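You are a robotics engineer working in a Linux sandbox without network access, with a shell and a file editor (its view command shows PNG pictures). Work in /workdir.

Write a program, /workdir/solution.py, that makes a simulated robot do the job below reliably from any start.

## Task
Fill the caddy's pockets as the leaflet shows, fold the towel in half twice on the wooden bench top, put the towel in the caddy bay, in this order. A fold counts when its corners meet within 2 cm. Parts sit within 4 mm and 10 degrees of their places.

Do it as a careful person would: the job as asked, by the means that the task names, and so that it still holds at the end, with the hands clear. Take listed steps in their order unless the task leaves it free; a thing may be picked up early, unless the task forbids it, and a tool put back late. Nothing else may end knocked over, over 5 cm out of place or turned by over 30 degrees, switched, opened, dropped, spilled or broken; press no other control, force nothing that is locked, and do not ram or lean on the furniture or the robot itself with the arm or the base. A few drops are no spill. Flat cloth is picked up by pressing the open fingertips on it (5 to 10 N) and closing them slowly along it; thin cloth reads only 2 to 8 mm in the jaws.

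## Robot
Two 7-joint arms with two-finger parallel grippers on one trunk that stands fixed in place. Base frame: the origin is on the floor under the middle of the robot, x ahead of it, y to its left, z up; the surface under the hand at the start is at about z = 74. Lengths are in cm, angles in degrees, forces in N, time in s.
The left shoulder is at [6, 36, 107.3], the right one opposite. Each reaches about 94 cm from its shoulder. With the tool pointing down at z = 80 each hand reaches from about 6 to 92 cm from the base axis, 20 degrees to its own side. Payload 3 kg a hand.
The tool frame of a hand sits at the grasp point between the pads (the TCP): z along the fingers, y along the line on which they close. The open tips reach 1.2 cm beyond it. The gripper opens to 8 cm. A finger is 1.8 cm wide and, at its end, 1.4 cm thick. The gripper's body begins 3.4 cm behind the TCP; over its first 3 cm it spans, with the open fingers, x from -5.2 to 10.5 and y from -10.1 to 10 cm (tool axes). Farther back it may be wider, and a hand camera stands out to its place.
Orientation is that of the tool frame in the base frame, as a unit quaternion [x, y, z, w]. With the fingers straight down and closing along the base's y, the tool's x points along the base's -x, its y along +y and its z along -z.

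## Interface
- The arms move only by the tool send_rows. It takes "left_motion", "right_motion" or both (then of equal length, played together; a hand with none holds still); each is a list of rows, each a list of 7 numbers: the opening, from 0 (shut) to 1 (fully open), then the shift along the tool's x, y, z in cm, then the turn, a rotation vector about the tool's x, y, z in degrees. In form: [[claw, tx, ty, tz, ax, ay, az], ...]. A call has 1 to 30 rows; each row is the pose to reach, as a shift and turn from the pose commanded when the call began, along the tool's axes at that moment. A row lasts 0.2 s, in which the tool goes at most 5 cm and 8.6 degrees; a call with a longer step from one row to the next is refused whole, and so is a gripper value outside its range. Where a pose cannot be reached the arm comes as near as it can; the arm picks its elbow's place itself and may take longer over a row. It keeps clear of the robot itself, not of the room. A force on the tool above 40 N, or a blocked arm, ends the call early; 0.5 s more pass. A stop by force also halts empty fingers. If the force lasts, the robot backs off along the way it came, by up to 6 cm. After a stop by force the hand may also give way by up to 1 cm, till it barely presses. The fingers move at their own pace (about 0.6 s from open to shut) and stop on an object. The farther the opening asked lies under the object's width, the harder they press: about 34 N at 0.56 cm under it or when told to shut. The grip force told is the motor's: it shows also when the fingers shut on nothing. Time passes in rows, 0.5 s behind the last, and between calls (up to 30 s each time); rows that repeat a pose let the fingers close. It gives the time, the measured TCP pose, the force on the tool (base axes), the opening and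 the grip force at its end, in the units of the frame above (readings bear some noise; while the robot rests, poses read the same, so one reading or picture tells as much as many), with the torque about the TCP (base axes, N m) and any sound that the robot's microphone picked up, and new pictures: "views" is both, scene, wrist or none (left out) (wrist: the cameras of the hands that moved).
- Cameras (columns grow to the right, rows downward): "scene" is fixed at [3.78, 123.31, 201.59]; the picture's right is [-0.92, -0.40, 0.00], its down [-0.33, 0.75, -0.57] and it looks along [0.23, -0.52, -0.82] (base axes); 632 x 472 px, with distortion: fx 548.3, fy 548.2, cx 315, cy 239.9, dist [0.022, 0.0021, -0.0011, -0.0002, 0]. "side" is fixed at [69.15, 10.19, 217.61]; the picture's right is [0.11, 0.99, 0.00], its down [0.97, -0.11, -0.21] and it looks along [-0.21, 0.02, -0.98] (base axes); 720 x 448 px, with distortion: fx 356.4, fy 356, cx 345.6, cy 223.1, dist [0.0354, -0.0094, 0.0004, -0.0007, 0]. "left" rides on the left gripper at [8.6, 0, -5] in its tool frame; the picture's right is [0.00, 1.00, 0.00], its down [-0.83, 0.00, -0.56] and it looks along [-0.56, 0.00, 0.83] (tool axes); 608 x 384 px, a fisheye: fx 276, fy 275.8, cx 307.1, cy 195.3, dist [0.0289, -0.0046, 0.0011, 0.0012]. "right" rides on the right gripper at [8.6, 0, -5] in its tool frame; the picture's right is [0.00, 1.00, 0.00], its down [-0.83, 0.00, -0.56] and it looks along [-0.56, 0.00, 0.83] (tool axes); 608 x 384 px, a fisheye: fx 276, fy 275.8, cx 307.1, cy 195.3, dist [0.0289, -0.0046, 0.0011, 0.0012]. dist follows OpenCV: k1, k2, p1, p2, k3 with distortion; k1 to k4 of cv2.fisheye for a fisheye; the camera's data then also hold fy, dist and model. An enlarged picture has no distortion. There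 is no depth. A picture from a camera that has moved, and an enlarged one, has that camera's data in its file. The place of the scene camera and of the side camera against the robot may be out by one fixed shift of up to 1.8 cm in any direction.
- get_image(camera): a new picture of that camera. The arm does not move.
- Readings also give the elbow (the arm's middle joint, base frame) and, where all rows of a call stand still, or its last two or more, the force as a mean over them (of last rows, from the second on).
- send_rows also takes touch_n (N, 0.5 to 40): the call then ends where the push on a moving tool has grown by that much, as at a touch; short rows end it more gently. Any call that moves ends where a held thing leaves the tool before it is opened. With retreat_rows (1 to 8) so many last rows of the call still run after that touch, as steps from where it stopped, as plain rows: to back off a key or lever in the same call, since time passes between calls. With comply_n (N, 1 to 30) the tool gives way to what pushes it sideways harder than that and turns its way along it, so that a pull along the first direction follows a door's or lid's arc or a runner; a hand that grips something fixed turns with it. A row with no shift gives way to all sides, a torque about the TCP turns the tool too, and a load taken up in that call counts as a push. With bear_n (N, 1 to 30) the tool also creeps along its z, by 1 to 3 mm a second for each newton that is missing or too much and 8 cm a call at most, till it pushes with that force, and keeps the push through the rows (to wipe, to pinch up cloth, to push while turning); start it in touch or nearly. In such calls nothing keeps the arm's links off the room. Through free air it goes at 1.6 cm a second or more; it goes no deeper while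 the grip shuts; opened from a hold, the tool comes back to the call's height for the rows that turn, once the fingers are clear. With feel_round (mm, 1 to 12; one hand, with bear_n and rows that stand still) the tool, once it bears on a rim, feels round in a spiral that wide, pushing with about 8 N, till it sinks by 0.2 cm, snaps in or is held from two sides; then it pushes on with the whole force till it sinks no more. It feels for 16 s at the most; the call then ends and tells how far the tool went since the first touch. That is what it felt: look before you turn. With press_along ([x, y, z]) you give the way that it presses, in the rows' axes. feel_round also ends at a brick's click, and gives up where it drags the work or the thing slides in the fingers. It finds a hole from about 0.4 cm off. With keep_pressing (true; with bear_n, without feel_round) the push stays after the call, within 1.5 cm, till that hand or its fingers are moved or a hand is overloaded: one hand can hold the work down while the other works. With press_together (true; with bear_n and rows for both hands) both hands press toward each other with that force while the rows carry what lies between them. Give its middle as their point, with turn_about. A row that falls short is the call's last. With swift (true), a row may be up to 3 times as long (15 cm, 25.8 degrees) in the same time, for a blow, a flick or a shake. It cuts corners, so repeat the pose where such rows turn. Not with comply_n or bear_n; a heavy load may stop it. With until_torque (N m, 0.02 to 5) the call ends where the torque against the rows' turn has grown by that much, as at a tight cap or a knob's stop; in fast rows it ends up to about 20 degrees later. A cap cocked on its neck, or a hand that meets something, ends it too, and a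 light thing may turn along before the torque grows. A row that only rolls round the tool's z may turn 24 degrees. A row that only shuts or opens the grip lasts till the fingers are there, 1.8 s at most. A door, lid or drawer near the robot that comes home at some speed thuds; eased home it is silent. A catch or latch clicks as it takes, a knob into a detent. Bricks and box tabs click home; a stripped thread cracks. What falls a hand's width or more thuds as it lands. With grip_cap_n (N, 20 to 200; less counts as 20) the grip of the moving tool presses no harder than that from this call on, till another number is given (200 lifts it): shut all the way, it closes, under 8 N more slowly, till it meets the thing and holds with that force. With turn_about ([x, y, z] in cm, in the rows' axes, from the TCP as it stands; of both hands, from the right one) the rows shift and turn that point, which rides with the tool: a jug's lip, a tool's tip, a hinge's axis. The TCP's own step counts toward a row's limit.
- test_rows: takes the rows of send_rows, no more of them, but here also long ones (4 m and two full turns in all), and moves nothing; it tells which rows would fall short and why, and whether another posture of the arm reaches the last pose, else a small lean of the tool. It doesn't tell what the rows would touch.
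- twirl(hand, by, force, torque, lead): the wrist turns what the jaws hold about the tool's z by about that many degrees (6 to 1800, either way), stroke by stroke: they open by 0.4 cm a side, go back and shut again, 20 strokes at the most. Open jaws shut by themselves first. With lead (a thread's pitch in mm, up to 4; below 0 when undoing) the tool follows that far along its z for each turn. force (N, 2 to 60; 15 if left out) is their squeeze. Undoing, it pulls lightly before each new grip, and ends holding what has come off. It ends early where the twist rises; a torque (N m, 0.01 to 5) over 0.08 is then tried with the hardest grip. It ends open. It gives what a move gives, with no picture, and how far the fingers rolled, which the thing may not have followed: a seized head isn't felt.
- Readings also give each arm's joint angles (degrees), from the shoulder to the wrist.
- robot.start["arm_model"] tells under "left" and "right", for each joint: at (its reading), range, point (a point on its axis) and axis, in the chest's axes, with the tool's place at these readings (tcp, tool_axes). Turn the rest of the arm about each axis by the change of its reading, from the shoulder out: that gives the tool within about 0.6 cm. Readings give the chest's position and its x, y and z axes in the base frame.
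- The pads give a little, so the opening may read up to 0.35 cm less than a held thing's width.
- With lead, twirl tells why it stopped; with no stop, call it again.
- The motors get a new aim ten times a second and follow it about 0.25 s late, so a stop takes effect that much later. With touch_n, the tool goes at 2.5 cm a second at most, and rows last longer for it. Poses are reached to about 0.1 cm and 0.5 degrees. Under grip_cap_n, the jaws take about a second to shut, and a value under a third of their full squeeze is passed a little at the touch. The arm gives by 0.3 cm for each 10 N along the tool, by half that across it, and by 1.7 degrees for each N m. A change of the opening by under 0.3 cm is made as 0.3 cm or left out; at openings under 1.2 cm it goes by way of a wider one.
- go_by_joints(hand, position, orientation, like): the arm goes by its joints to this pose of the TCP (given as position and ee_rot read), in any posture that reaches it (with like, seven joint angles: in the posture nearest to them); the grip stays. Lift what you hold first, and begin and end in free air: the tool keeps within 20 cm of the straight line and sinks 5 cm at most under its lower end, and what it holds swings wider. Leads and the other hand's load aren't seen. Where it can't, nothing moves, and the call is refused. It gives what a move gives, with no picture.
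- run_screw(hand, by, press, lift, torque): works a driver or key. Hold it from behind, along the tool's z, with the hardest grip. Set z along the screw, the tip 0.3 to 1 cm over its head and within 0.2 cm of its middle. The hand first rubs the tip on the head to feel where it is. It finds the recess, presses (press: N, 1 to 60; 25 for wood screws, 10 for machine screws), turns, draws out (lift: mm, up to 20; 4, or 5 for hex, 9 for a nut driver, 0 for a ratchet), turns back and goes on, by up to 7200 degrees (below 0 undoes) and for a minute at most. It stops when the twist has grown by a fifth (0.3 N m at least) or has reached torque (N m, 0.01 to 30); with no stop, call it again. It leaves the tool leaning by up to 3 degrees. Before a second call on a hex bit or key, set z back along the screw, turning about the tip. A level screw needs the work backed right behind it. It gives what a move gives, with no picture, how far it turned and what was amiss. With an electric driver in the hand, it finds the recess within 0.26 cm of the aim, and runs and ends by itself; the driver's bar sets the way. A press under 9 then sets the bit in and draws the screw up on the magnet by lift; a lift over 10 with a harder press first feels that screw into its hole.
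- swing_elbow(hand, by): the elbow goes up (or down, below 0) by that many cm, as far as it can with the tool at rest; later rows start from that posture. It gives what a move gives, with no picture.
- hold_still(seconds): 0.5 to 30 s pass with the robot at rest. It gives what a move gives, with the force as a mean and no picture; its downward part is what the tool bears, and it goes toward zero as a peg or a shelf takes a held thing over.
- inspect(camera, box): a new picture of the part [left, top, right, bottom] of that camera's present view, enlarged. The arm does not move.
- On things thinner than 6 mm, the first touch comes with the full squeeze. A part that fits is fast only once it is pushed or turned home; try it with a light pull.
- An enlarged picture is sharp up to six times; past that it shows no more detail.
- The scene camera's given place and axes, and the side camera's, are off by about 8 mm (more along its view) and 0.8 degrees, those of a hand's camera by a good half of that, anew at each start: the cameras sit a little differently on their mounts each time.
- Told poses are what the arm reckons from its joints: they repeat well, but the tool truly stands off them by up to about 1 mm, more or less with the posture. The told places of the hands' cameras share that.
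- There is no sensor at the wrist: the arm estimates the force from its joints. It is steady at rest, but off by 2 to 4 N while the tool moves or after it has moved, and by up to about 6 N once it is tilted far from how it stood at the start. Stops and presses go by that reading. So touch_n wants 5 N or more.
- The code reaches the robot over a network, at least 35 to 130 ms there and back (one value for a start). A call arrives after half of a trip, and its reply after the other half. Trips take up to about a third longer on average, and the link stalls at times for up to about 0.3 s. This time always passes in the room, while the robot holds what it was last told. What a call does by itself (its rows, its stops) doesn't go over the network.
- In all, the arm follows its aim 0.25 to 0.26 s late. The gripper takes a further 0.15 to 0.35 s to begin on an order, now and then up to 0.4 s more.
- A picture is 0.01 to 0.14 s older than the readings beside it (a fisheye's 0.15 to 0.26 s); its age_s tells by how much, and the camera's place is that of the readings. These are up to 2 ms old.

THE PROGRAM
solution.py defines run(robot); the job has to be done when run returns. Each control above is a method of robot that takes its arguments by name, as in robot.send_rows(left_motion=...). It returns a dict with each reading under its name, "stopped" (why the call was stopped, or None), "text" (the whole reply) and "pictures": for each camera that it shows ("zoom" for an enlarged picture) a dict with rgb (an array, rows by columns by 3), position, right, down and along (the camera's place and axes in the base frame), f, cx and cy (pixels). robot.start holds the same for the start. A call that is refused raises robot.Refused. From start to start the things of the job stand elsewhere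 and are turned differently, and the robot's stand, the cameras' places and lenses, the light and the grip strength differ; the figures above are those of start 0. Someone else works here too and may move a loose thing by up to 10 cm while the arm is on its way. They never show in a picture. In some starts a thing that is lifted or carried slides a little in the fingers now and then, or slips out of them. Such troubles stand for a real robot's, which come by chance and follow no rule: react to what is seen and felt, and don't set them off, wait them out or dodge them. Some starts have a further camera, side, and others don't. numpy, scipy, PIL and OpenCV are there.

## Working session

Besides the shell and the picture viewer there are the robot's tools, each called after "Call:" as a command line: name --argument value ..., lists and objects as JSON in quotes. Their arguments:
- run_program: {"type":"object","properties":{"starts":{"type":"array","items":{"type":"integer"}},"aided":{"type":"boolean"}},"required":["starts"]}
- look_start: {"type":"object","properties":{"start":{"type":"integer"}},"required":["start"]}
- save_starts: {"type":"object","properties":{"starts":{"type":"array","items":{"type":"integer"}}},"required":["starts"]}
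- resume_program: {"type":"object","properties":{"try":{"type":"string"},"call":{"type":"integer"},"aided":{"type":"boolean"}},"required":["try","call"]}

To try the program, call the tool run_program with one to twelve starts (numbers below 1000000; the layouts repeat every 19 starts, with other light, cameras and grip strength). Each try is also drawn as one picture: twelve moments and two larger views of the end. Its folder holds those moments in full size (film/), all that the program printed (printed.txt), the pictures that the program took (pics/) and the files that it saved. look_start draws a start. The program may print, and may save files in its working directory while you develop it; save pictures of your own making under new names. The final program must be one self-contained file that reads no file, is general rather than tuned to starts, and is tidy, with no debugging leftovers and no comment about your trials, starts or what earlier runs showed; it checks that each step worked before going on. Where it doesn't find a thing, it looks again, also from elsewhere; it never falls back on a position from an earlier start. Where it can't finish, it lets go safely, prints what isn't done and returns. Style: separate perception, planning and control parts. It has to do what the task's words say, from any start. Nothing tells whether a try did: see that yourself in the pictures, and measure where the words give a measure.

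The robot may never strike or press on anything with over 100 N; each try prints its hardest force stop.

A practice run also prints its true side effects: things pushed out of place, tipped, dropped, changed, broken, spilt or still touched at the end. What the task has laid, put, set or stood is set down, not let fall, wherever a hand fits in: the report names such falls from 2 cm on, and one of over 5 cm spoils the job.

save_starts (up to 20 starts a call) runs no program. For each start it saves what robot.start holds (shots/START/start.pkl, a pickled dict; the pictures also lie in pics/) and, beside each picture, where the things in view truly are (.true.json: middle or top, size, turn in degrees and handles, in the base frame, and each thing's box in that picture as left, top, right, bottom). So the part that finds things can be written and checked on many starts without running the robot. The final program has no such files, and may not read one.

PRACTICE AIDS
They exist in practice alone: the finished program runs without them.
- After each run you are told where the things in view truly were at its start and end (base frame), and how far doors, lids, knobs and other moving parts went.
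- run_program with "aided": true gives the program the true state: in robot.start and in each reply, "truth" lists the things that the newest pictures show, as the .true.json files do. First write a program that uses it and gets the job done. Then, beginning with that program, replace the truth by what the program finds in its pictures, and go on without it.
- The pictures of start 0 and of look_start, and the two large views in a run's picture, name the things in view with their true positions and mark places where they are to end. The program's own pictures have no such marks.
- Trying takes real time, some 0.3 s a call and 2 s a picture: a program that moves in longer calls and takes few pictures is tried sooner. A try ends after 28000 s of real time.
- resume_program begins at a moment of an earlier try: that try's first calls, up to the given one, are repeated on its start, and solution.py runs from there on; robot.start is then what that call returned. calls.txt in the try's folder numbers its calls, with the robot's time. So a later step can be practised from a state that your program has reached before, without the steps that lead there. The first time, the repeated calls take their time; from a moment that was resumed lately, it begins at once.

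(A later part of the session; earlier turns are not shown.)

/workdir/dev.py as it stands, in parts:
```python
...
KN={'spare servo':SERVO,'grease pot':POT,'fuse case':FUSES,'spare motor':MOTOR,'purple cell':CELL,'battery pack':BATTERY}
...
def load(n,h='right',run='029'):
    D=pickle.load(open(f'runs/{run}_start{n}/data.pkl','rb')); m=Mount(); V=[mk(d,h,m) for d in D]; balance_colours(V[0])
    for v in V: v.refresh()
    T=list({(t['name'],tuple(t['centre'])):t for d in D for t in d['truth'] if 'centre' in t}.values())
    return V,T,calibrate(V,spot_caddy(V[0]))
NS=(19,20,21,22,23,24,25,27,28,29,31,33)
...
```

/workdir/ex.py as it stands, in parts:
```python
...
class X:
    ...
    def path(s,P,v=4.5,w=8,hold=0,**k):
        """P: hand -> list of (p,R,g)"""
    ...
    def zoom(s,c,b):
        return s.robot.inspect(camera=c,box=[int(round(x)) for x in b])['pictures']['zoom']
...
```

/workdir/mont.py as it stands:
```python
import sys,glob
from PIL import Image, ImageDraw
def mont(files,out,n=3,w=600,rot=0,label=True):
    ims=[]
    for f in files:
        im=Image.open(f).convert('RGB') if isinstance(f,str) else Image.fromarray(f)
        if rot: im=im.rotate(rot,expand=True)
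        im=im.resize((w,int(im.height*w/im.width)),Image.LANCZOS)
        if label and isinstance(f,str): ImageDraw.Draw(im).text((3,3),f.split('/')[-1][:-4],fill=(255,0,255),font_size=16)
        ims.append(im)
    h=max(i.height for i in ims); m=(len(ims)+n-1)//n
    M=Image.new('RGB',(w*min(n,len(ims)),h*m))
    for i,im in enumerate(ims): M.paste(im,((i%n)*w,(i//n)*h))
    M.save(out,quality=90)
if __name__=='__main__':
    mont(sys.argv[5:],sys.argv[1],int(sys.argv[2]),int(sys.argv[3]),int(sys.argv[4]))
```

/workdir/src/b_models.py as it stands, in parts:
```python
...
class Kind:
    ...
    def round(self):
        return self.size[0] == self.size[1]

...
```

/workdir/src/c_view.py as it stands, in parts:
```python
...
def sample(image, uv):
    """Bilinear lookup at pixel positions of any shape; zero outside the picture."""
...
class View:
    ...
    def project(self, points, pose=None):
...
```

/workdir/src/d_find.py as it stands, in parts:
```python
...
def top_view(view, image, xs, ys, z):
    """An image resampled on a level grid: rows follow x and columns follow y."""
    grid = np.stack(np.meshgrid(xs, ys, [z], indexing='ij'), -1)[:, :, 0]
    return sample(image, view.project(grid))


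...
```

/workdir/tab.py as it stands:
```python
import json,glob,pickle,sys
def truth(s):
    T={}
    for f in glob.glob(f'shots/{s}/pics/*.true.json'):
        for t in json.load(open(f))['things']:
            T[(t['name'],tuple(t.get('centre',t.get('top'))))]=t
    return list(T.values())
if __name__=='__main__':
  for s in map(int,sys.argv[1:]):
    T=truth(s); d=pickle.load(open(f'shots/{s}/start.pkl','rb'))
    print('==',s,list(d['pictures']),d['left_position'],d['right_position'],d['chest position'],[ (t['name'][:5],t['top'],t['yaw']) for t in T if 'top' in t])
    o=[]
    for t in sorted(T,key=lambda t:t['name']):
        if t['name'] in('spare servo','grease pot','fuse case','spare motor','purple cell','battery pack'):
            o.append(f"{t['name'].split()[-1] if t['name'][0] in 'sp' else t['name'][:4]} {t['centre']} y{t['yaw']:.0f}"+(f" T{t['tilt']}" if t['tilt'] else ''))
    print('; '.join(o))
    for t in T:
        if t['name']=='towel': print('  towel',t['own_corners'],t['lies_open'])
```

View /workdir/v/all_r2.jpg

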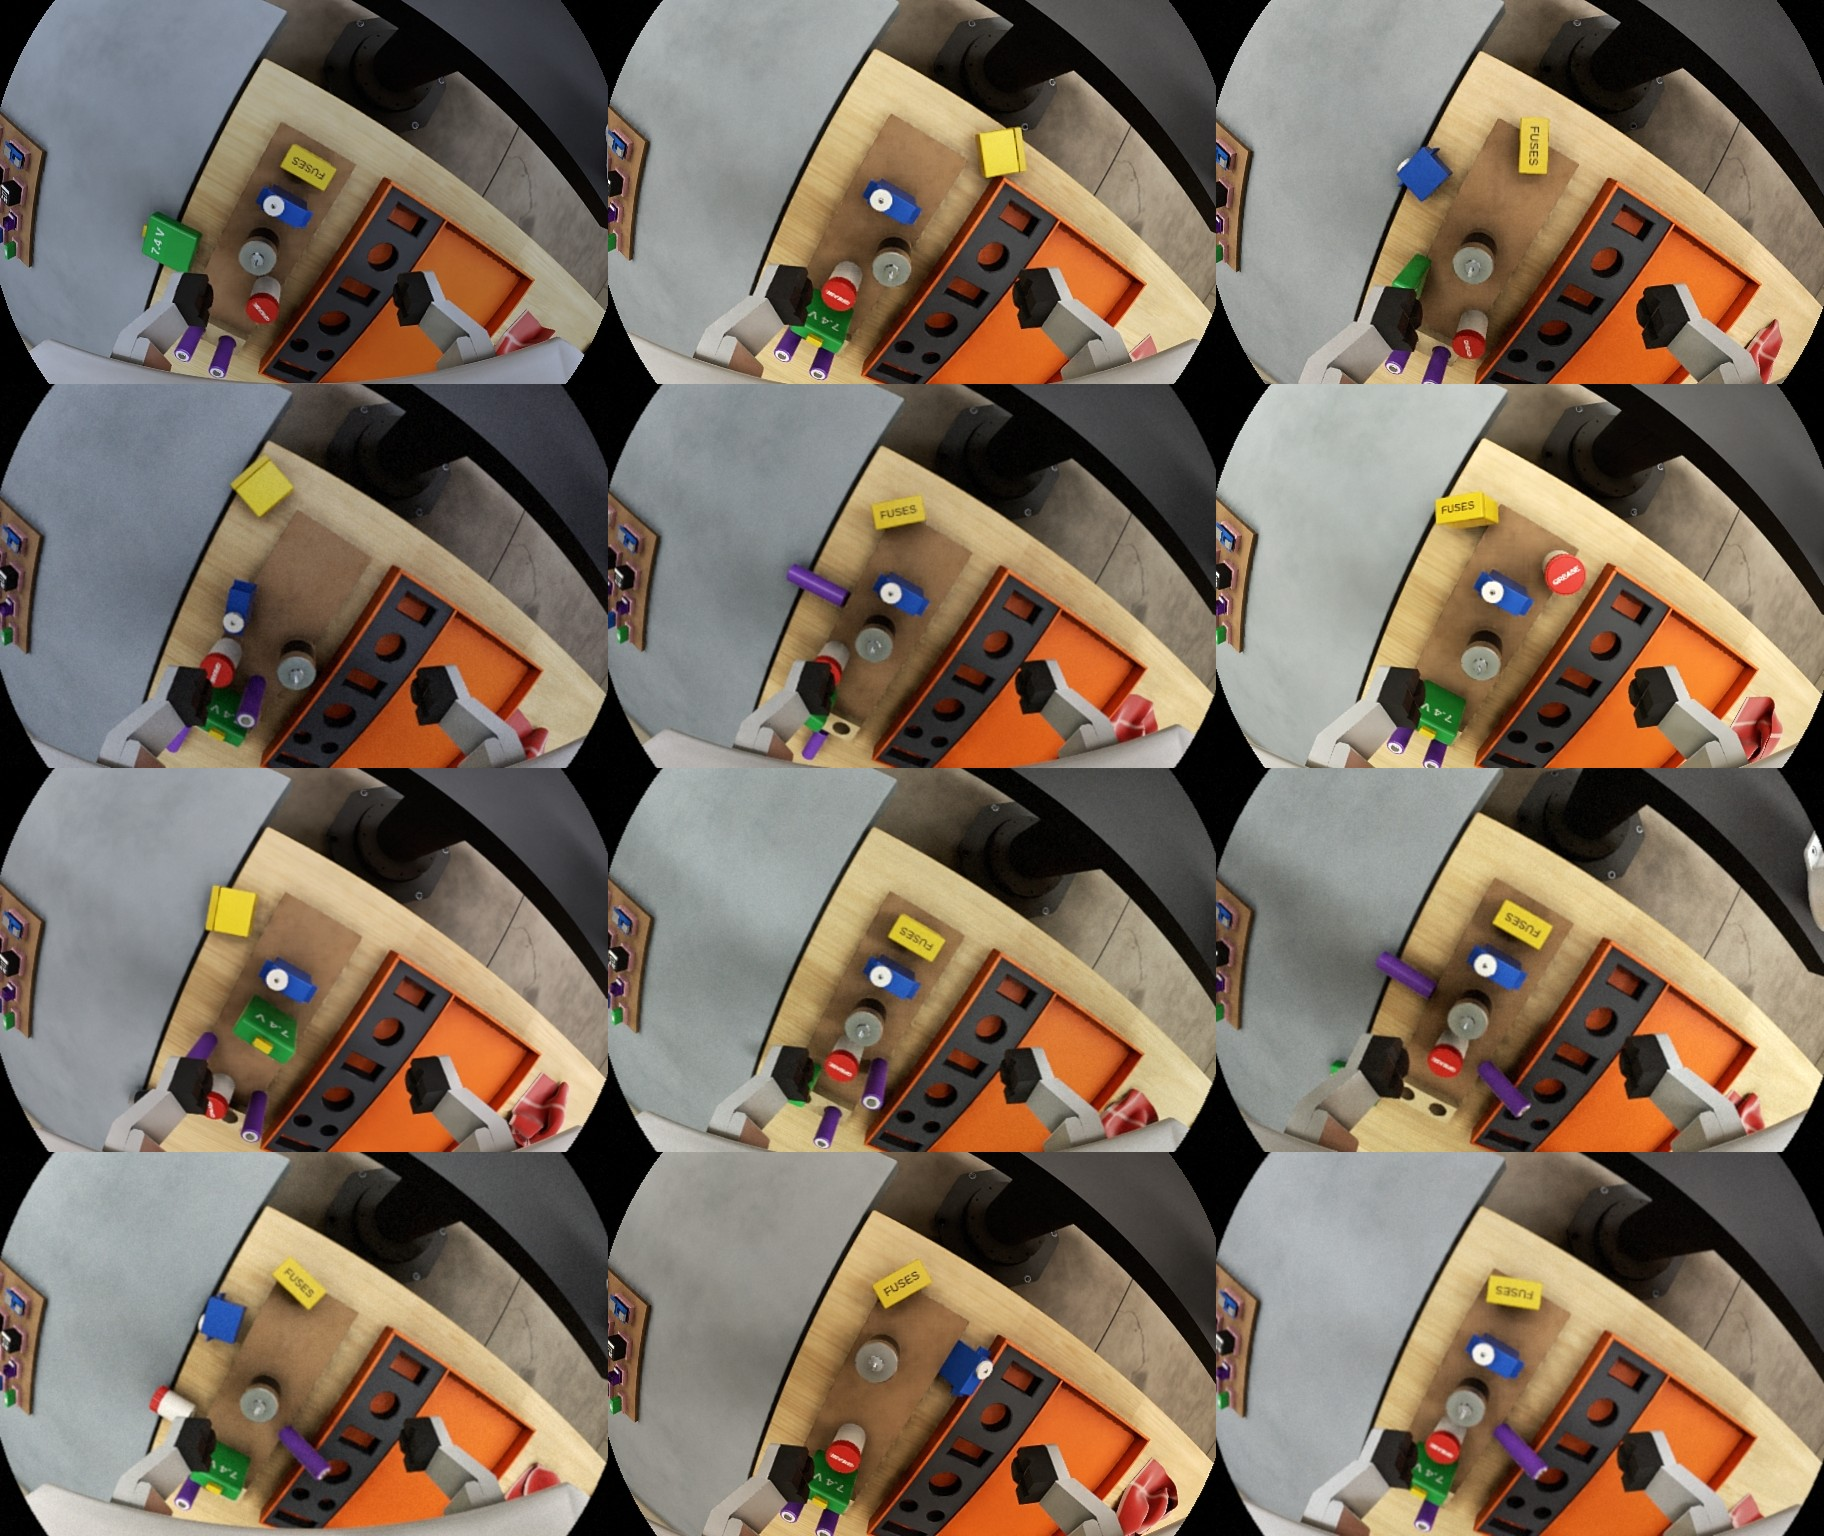

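```bash
cd /workdir; cat > t14.py <<'E'
from dev import *
from tab import truth
import collections
for s in (0,8,9,13):
    print(s,[(t['name'],t.get('centre',t.get('top')),t.get('size'),t.get('yaw'),t.get('tilt')) for t in truth(s) if t['name'] not in KN and t['name']!='towel'])
ims=[]
for n in (19,22,27,28,31,33):
    V,T,caddy=load(n)
    xs=np.arange(100,20,-.2); ys=np.arange(60,-70,-.2)+caddy.p[1]-9
    ims.append(np.uint8(np.clip(top_view(V[0],V[0].rgb,xs,ys,74),0,255)))
print({t['name'] for t in T})
mont(ims,'v/top0.jpg',2,650)
E
OMP_NUM_THREADS=1 python t14.py
```

```text
0 [('wooden bench top', [67.5, 37.0, 74.0], [118.0, 72.0], 90.0, None), ('caddy bay', [50.5, 13.0, 74.6], [19.6, 29.8], -90.0, None), ('processor module', [57.1, -52.8, 76.4], [5.7, 2.2, 2.2], -90.0, 0), ('cube relay', [62.7, -57.3, 76.9], [2.8, 2.8, 3.3], -90.0, 0), ('cube relay', [62.7, -51.1, 76.9], [2.8, 2.8, 3.3], -90.0, 0), ('module board', [65.5, -57.3, 75.0], [19.6, 22.4, 2.1], -90.0, 0), ('driver module', [68.3, -57.3, 76.6], [2.0, 2.6, 2.7], -90.0, 0), ('driver module', [68.3, -51.3, 76.6], [2.0, 2.6, 2.7], -90.0, 0)]
8 [('wooden bench top', [67.5, 27.0, 74.0], [118.0, 72.0], 90.0, None), ('caddy bay', [50.5, 3.0, 74.6], [19.6, 29.8], -90.0, None), ('spares board', [50.5, -23.2, 75.2], [9.0, 29.6, 2.5], -90.0, 0), ('pit kit leaflet', [79.2, 14.2, 87.3], [42.0, 19.3, 26.5], -90.0, 0), ('pit caddy', [50.5, -1.0, 75.5], [28.4, 30.6, 3.0], -90.0, 0), ('cube relay', [62.7, -61.1, 76.9], [2.8, 2.8, 3.3], -90.0, 0), ('processor module', [57.1, -62.8, 76.4], [5.7, 2.2, 2.2], -90.0, 0), ('driver module', [68.3, -61.3, 76.6], [2.0, 2.6, 2.7], -90.0, 0)]
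9 [('wooden bench top', [67.5, 47.0, 74.0], [118.0, 72.0], 90.0, None), ('caddy bay', [50.5, 23.0, 74.6], [19.6, 29.8], -90.0, None), ('spares board', [50.5, -3.2, 75.2], [9.0, 29.6, 2.5], -90.0, 0), ('pit caddy', [50.5, 19.0, 75.5], [28.4, 30.6, 3.0], -90.0, 0), ('pit kit leaflet', [79.4, 30.6, 87.3], [42.0, 19.3, 26.5], -93.0, 0)]
13 [('wooden bench top', [67.5, 37.0, 74.0], [118.0, 72.0], 90.0, None), ('caddy bay', [50.5, 13.0, 74.6], [19.6, 29.8], -90.0, None), ('spares board', [50.3, -13.1, 75.2], [9.0, 29.6, 2.5], -92.0, 0), ('pit caddy', [50.5, 9.0, 75.5], [28.4, 30.6, 3.0], -90.0, 0), ('pit kit leaflet', [80.8, 21.0, 87.3], [42.0, 19.3, 26.5], -93.0, 0)]
{'spares board', 'folded team t-shirt', 'towel', 'team t-shirt', 'processor module', 'spare motor', 'purple cell', 'cube relay', 'grease pot', 'battery pack', 'pit caddy', 'spare servo', 'fuse case'}
```

View /workdir/v/top0.jpg

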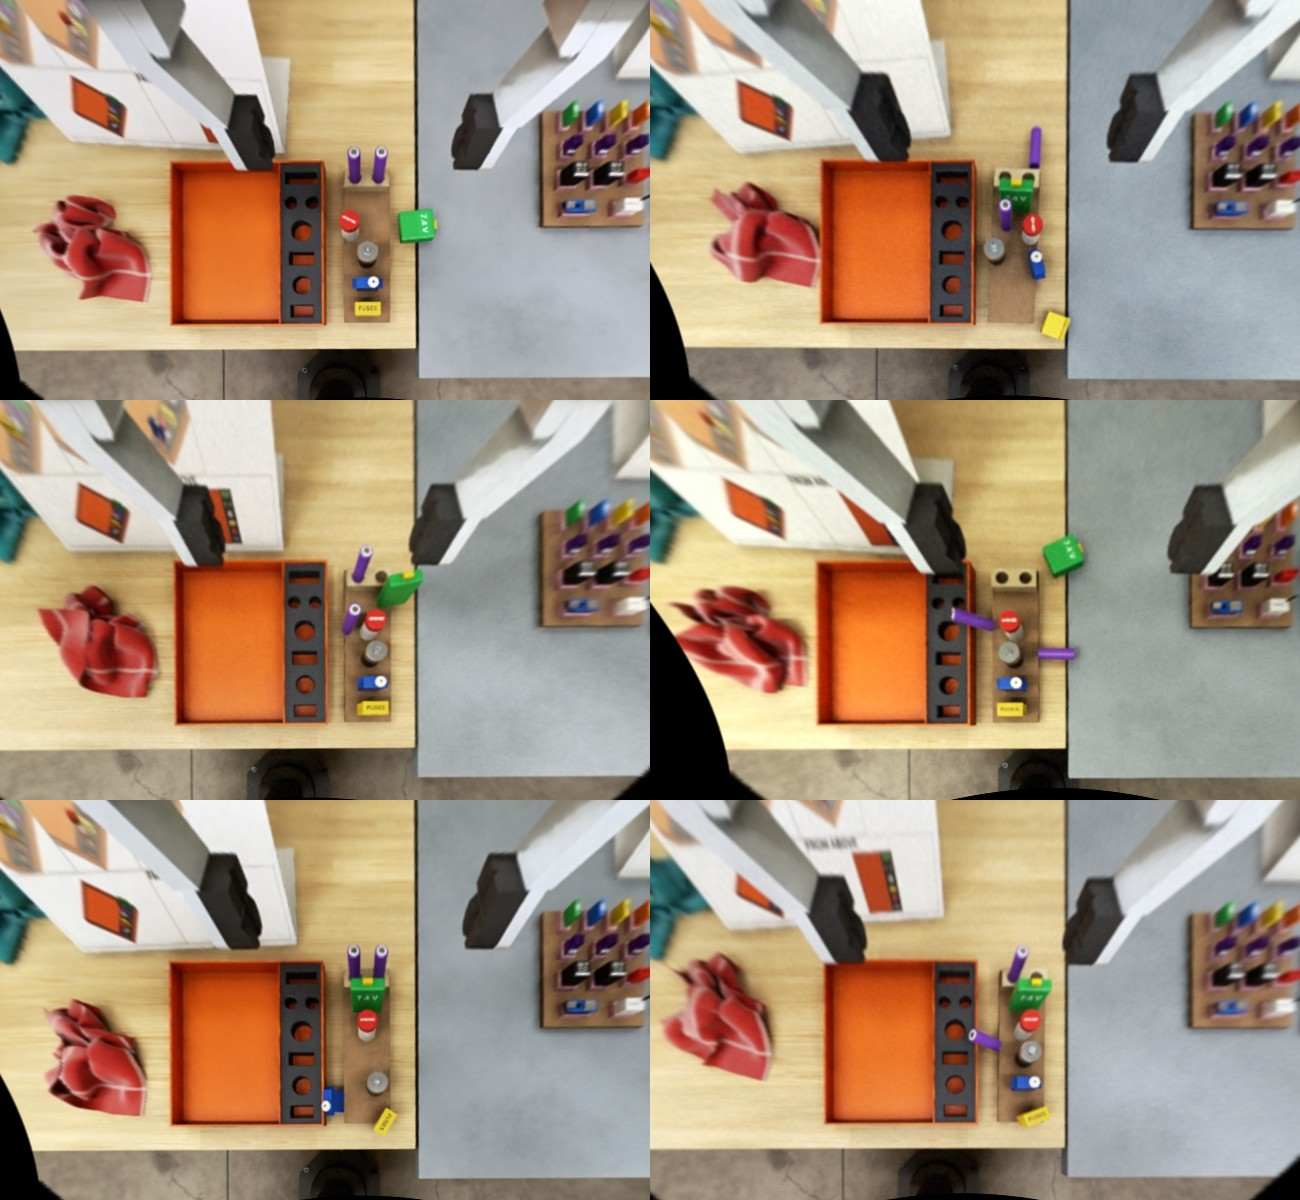

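```bash
cd /workdir; cat > t15.py <<'E'
from dev import *
out={}
for n in NS:
    V,T,caddy=load(n); out[n]=(V[0].mount,caddy.p,caddy.R)
    o=[]
    for P in ((41,-26,1.1),(40,-45,0),(35,-22,0),(70,-20,0),(63,-22.2,2.5),(72,12,2)):
        p=vec(P[0],caddy.p[1]+P[1],74+P[2]); o.append(sample(V[0].rgb,V[0].project(p)[None])[0].round().astype(int))
    print(n,*o)
pickle.dump({n:(m.error,m.gain,p,R) for n,(m,p,R) in out.items()},open('v/cal.pkl','wb'))
E
OMP_NUM_THREADS=1 python t15.py; python - <<'E'
import pickle,sys
sys.path.insert(0,'/workdir')
from mont import mont
Z=pickle.load(open('/workdir/runs/029_start29/zoom.pkl','rb')); print(type(Z),len(Z))
Z2=pickle.load(open('/workdir/runs/029_start19/zoom.pkl','rb'))
g=lambda z: z['rgb'] if 'rgb' in z else z['pictures']['zoom']['rgb']
mont([g(z) for z in list(Z)+list(Z2)][:12],'/workdir/v/z.jpg',4,400)
E
```

```text
19 [147 108  75] [172 177 183] [215 193 149] [138 131 128] [168 144 104] [221 216 214]
20 [168 132  92] [171 181 187] [209 191 145] [152 147 141] [150 129  90] [224 226 226]
21 [169 132  93] [165 175 182] [198 176 130] [177 175 177] [175 155 114] [211 215 221]
22 [177 152 113] [156 166 175] [196 174 131] [202 179 127] [201 183 135] [211 210 202]
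23 [129  99  70] [154 167 178] [196 175 132] [170 141  98] [196 178 132] [229 228 230]
24 [165 128  88] [180 187 187] [225 204 157] [125 121 107] [154 131  78] [215 211 204]
25 [149 115  82] [158 167 170] [204 183 138] [206 183 128] [201 101  87] [221 214 202]
27 [145 110  76] [178 187 188] [207 182 133] [220 199 143] [205 188 140] [53 51 48]
28 [142 109  70] [163 171 166] [218 196 140] [207 178 113] [210 187 124] [239 237 222]
29 [162 127  91] [166 178 183] [205 185 143] [216 193 137] [201 184 133] [200 191 172]
31 [122  91  60] [157 164 168] [181 155 113] [84 80 69] [124 103  59] [223 220 215]
33 [146 111  78] [179 187 193] [201 177 133] [225 204 153] [160 145 124] [52 48 46]
<class 'list'> 34Traceback (most recent call last):
  File "<stdin>", line 7, in <module>
  File "<stdin>", line 6, in <lambda>
TypeError: tuple indices must be integers or slices, not str
```

View /workdir/v/z.jpg

```text
The path /workdir/v/z.jpg does not exist. Please provide a valid path.
```

```bash
cd /workdir; cat > t15.py <<'E'
from dev import *
ims=[]
for n,k in ((20,2),(22,2),(25,2),(20,0),(22,1),(25,3)):
    V,T,caddy=load(n); t=[t for t in T if t['name']=='fuse case'][0]; u=V[k].project(t['centre']).astype(int)
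    ims.append(V[k].raw[max(u[1]-45,0):u[1]+45,u[0]-45:u[0]+45])
mont(ims,'v/z.jpg',3,400)
E
OMP_NUM_THREADS=1 python t15.py
```

```text
(no output)
```

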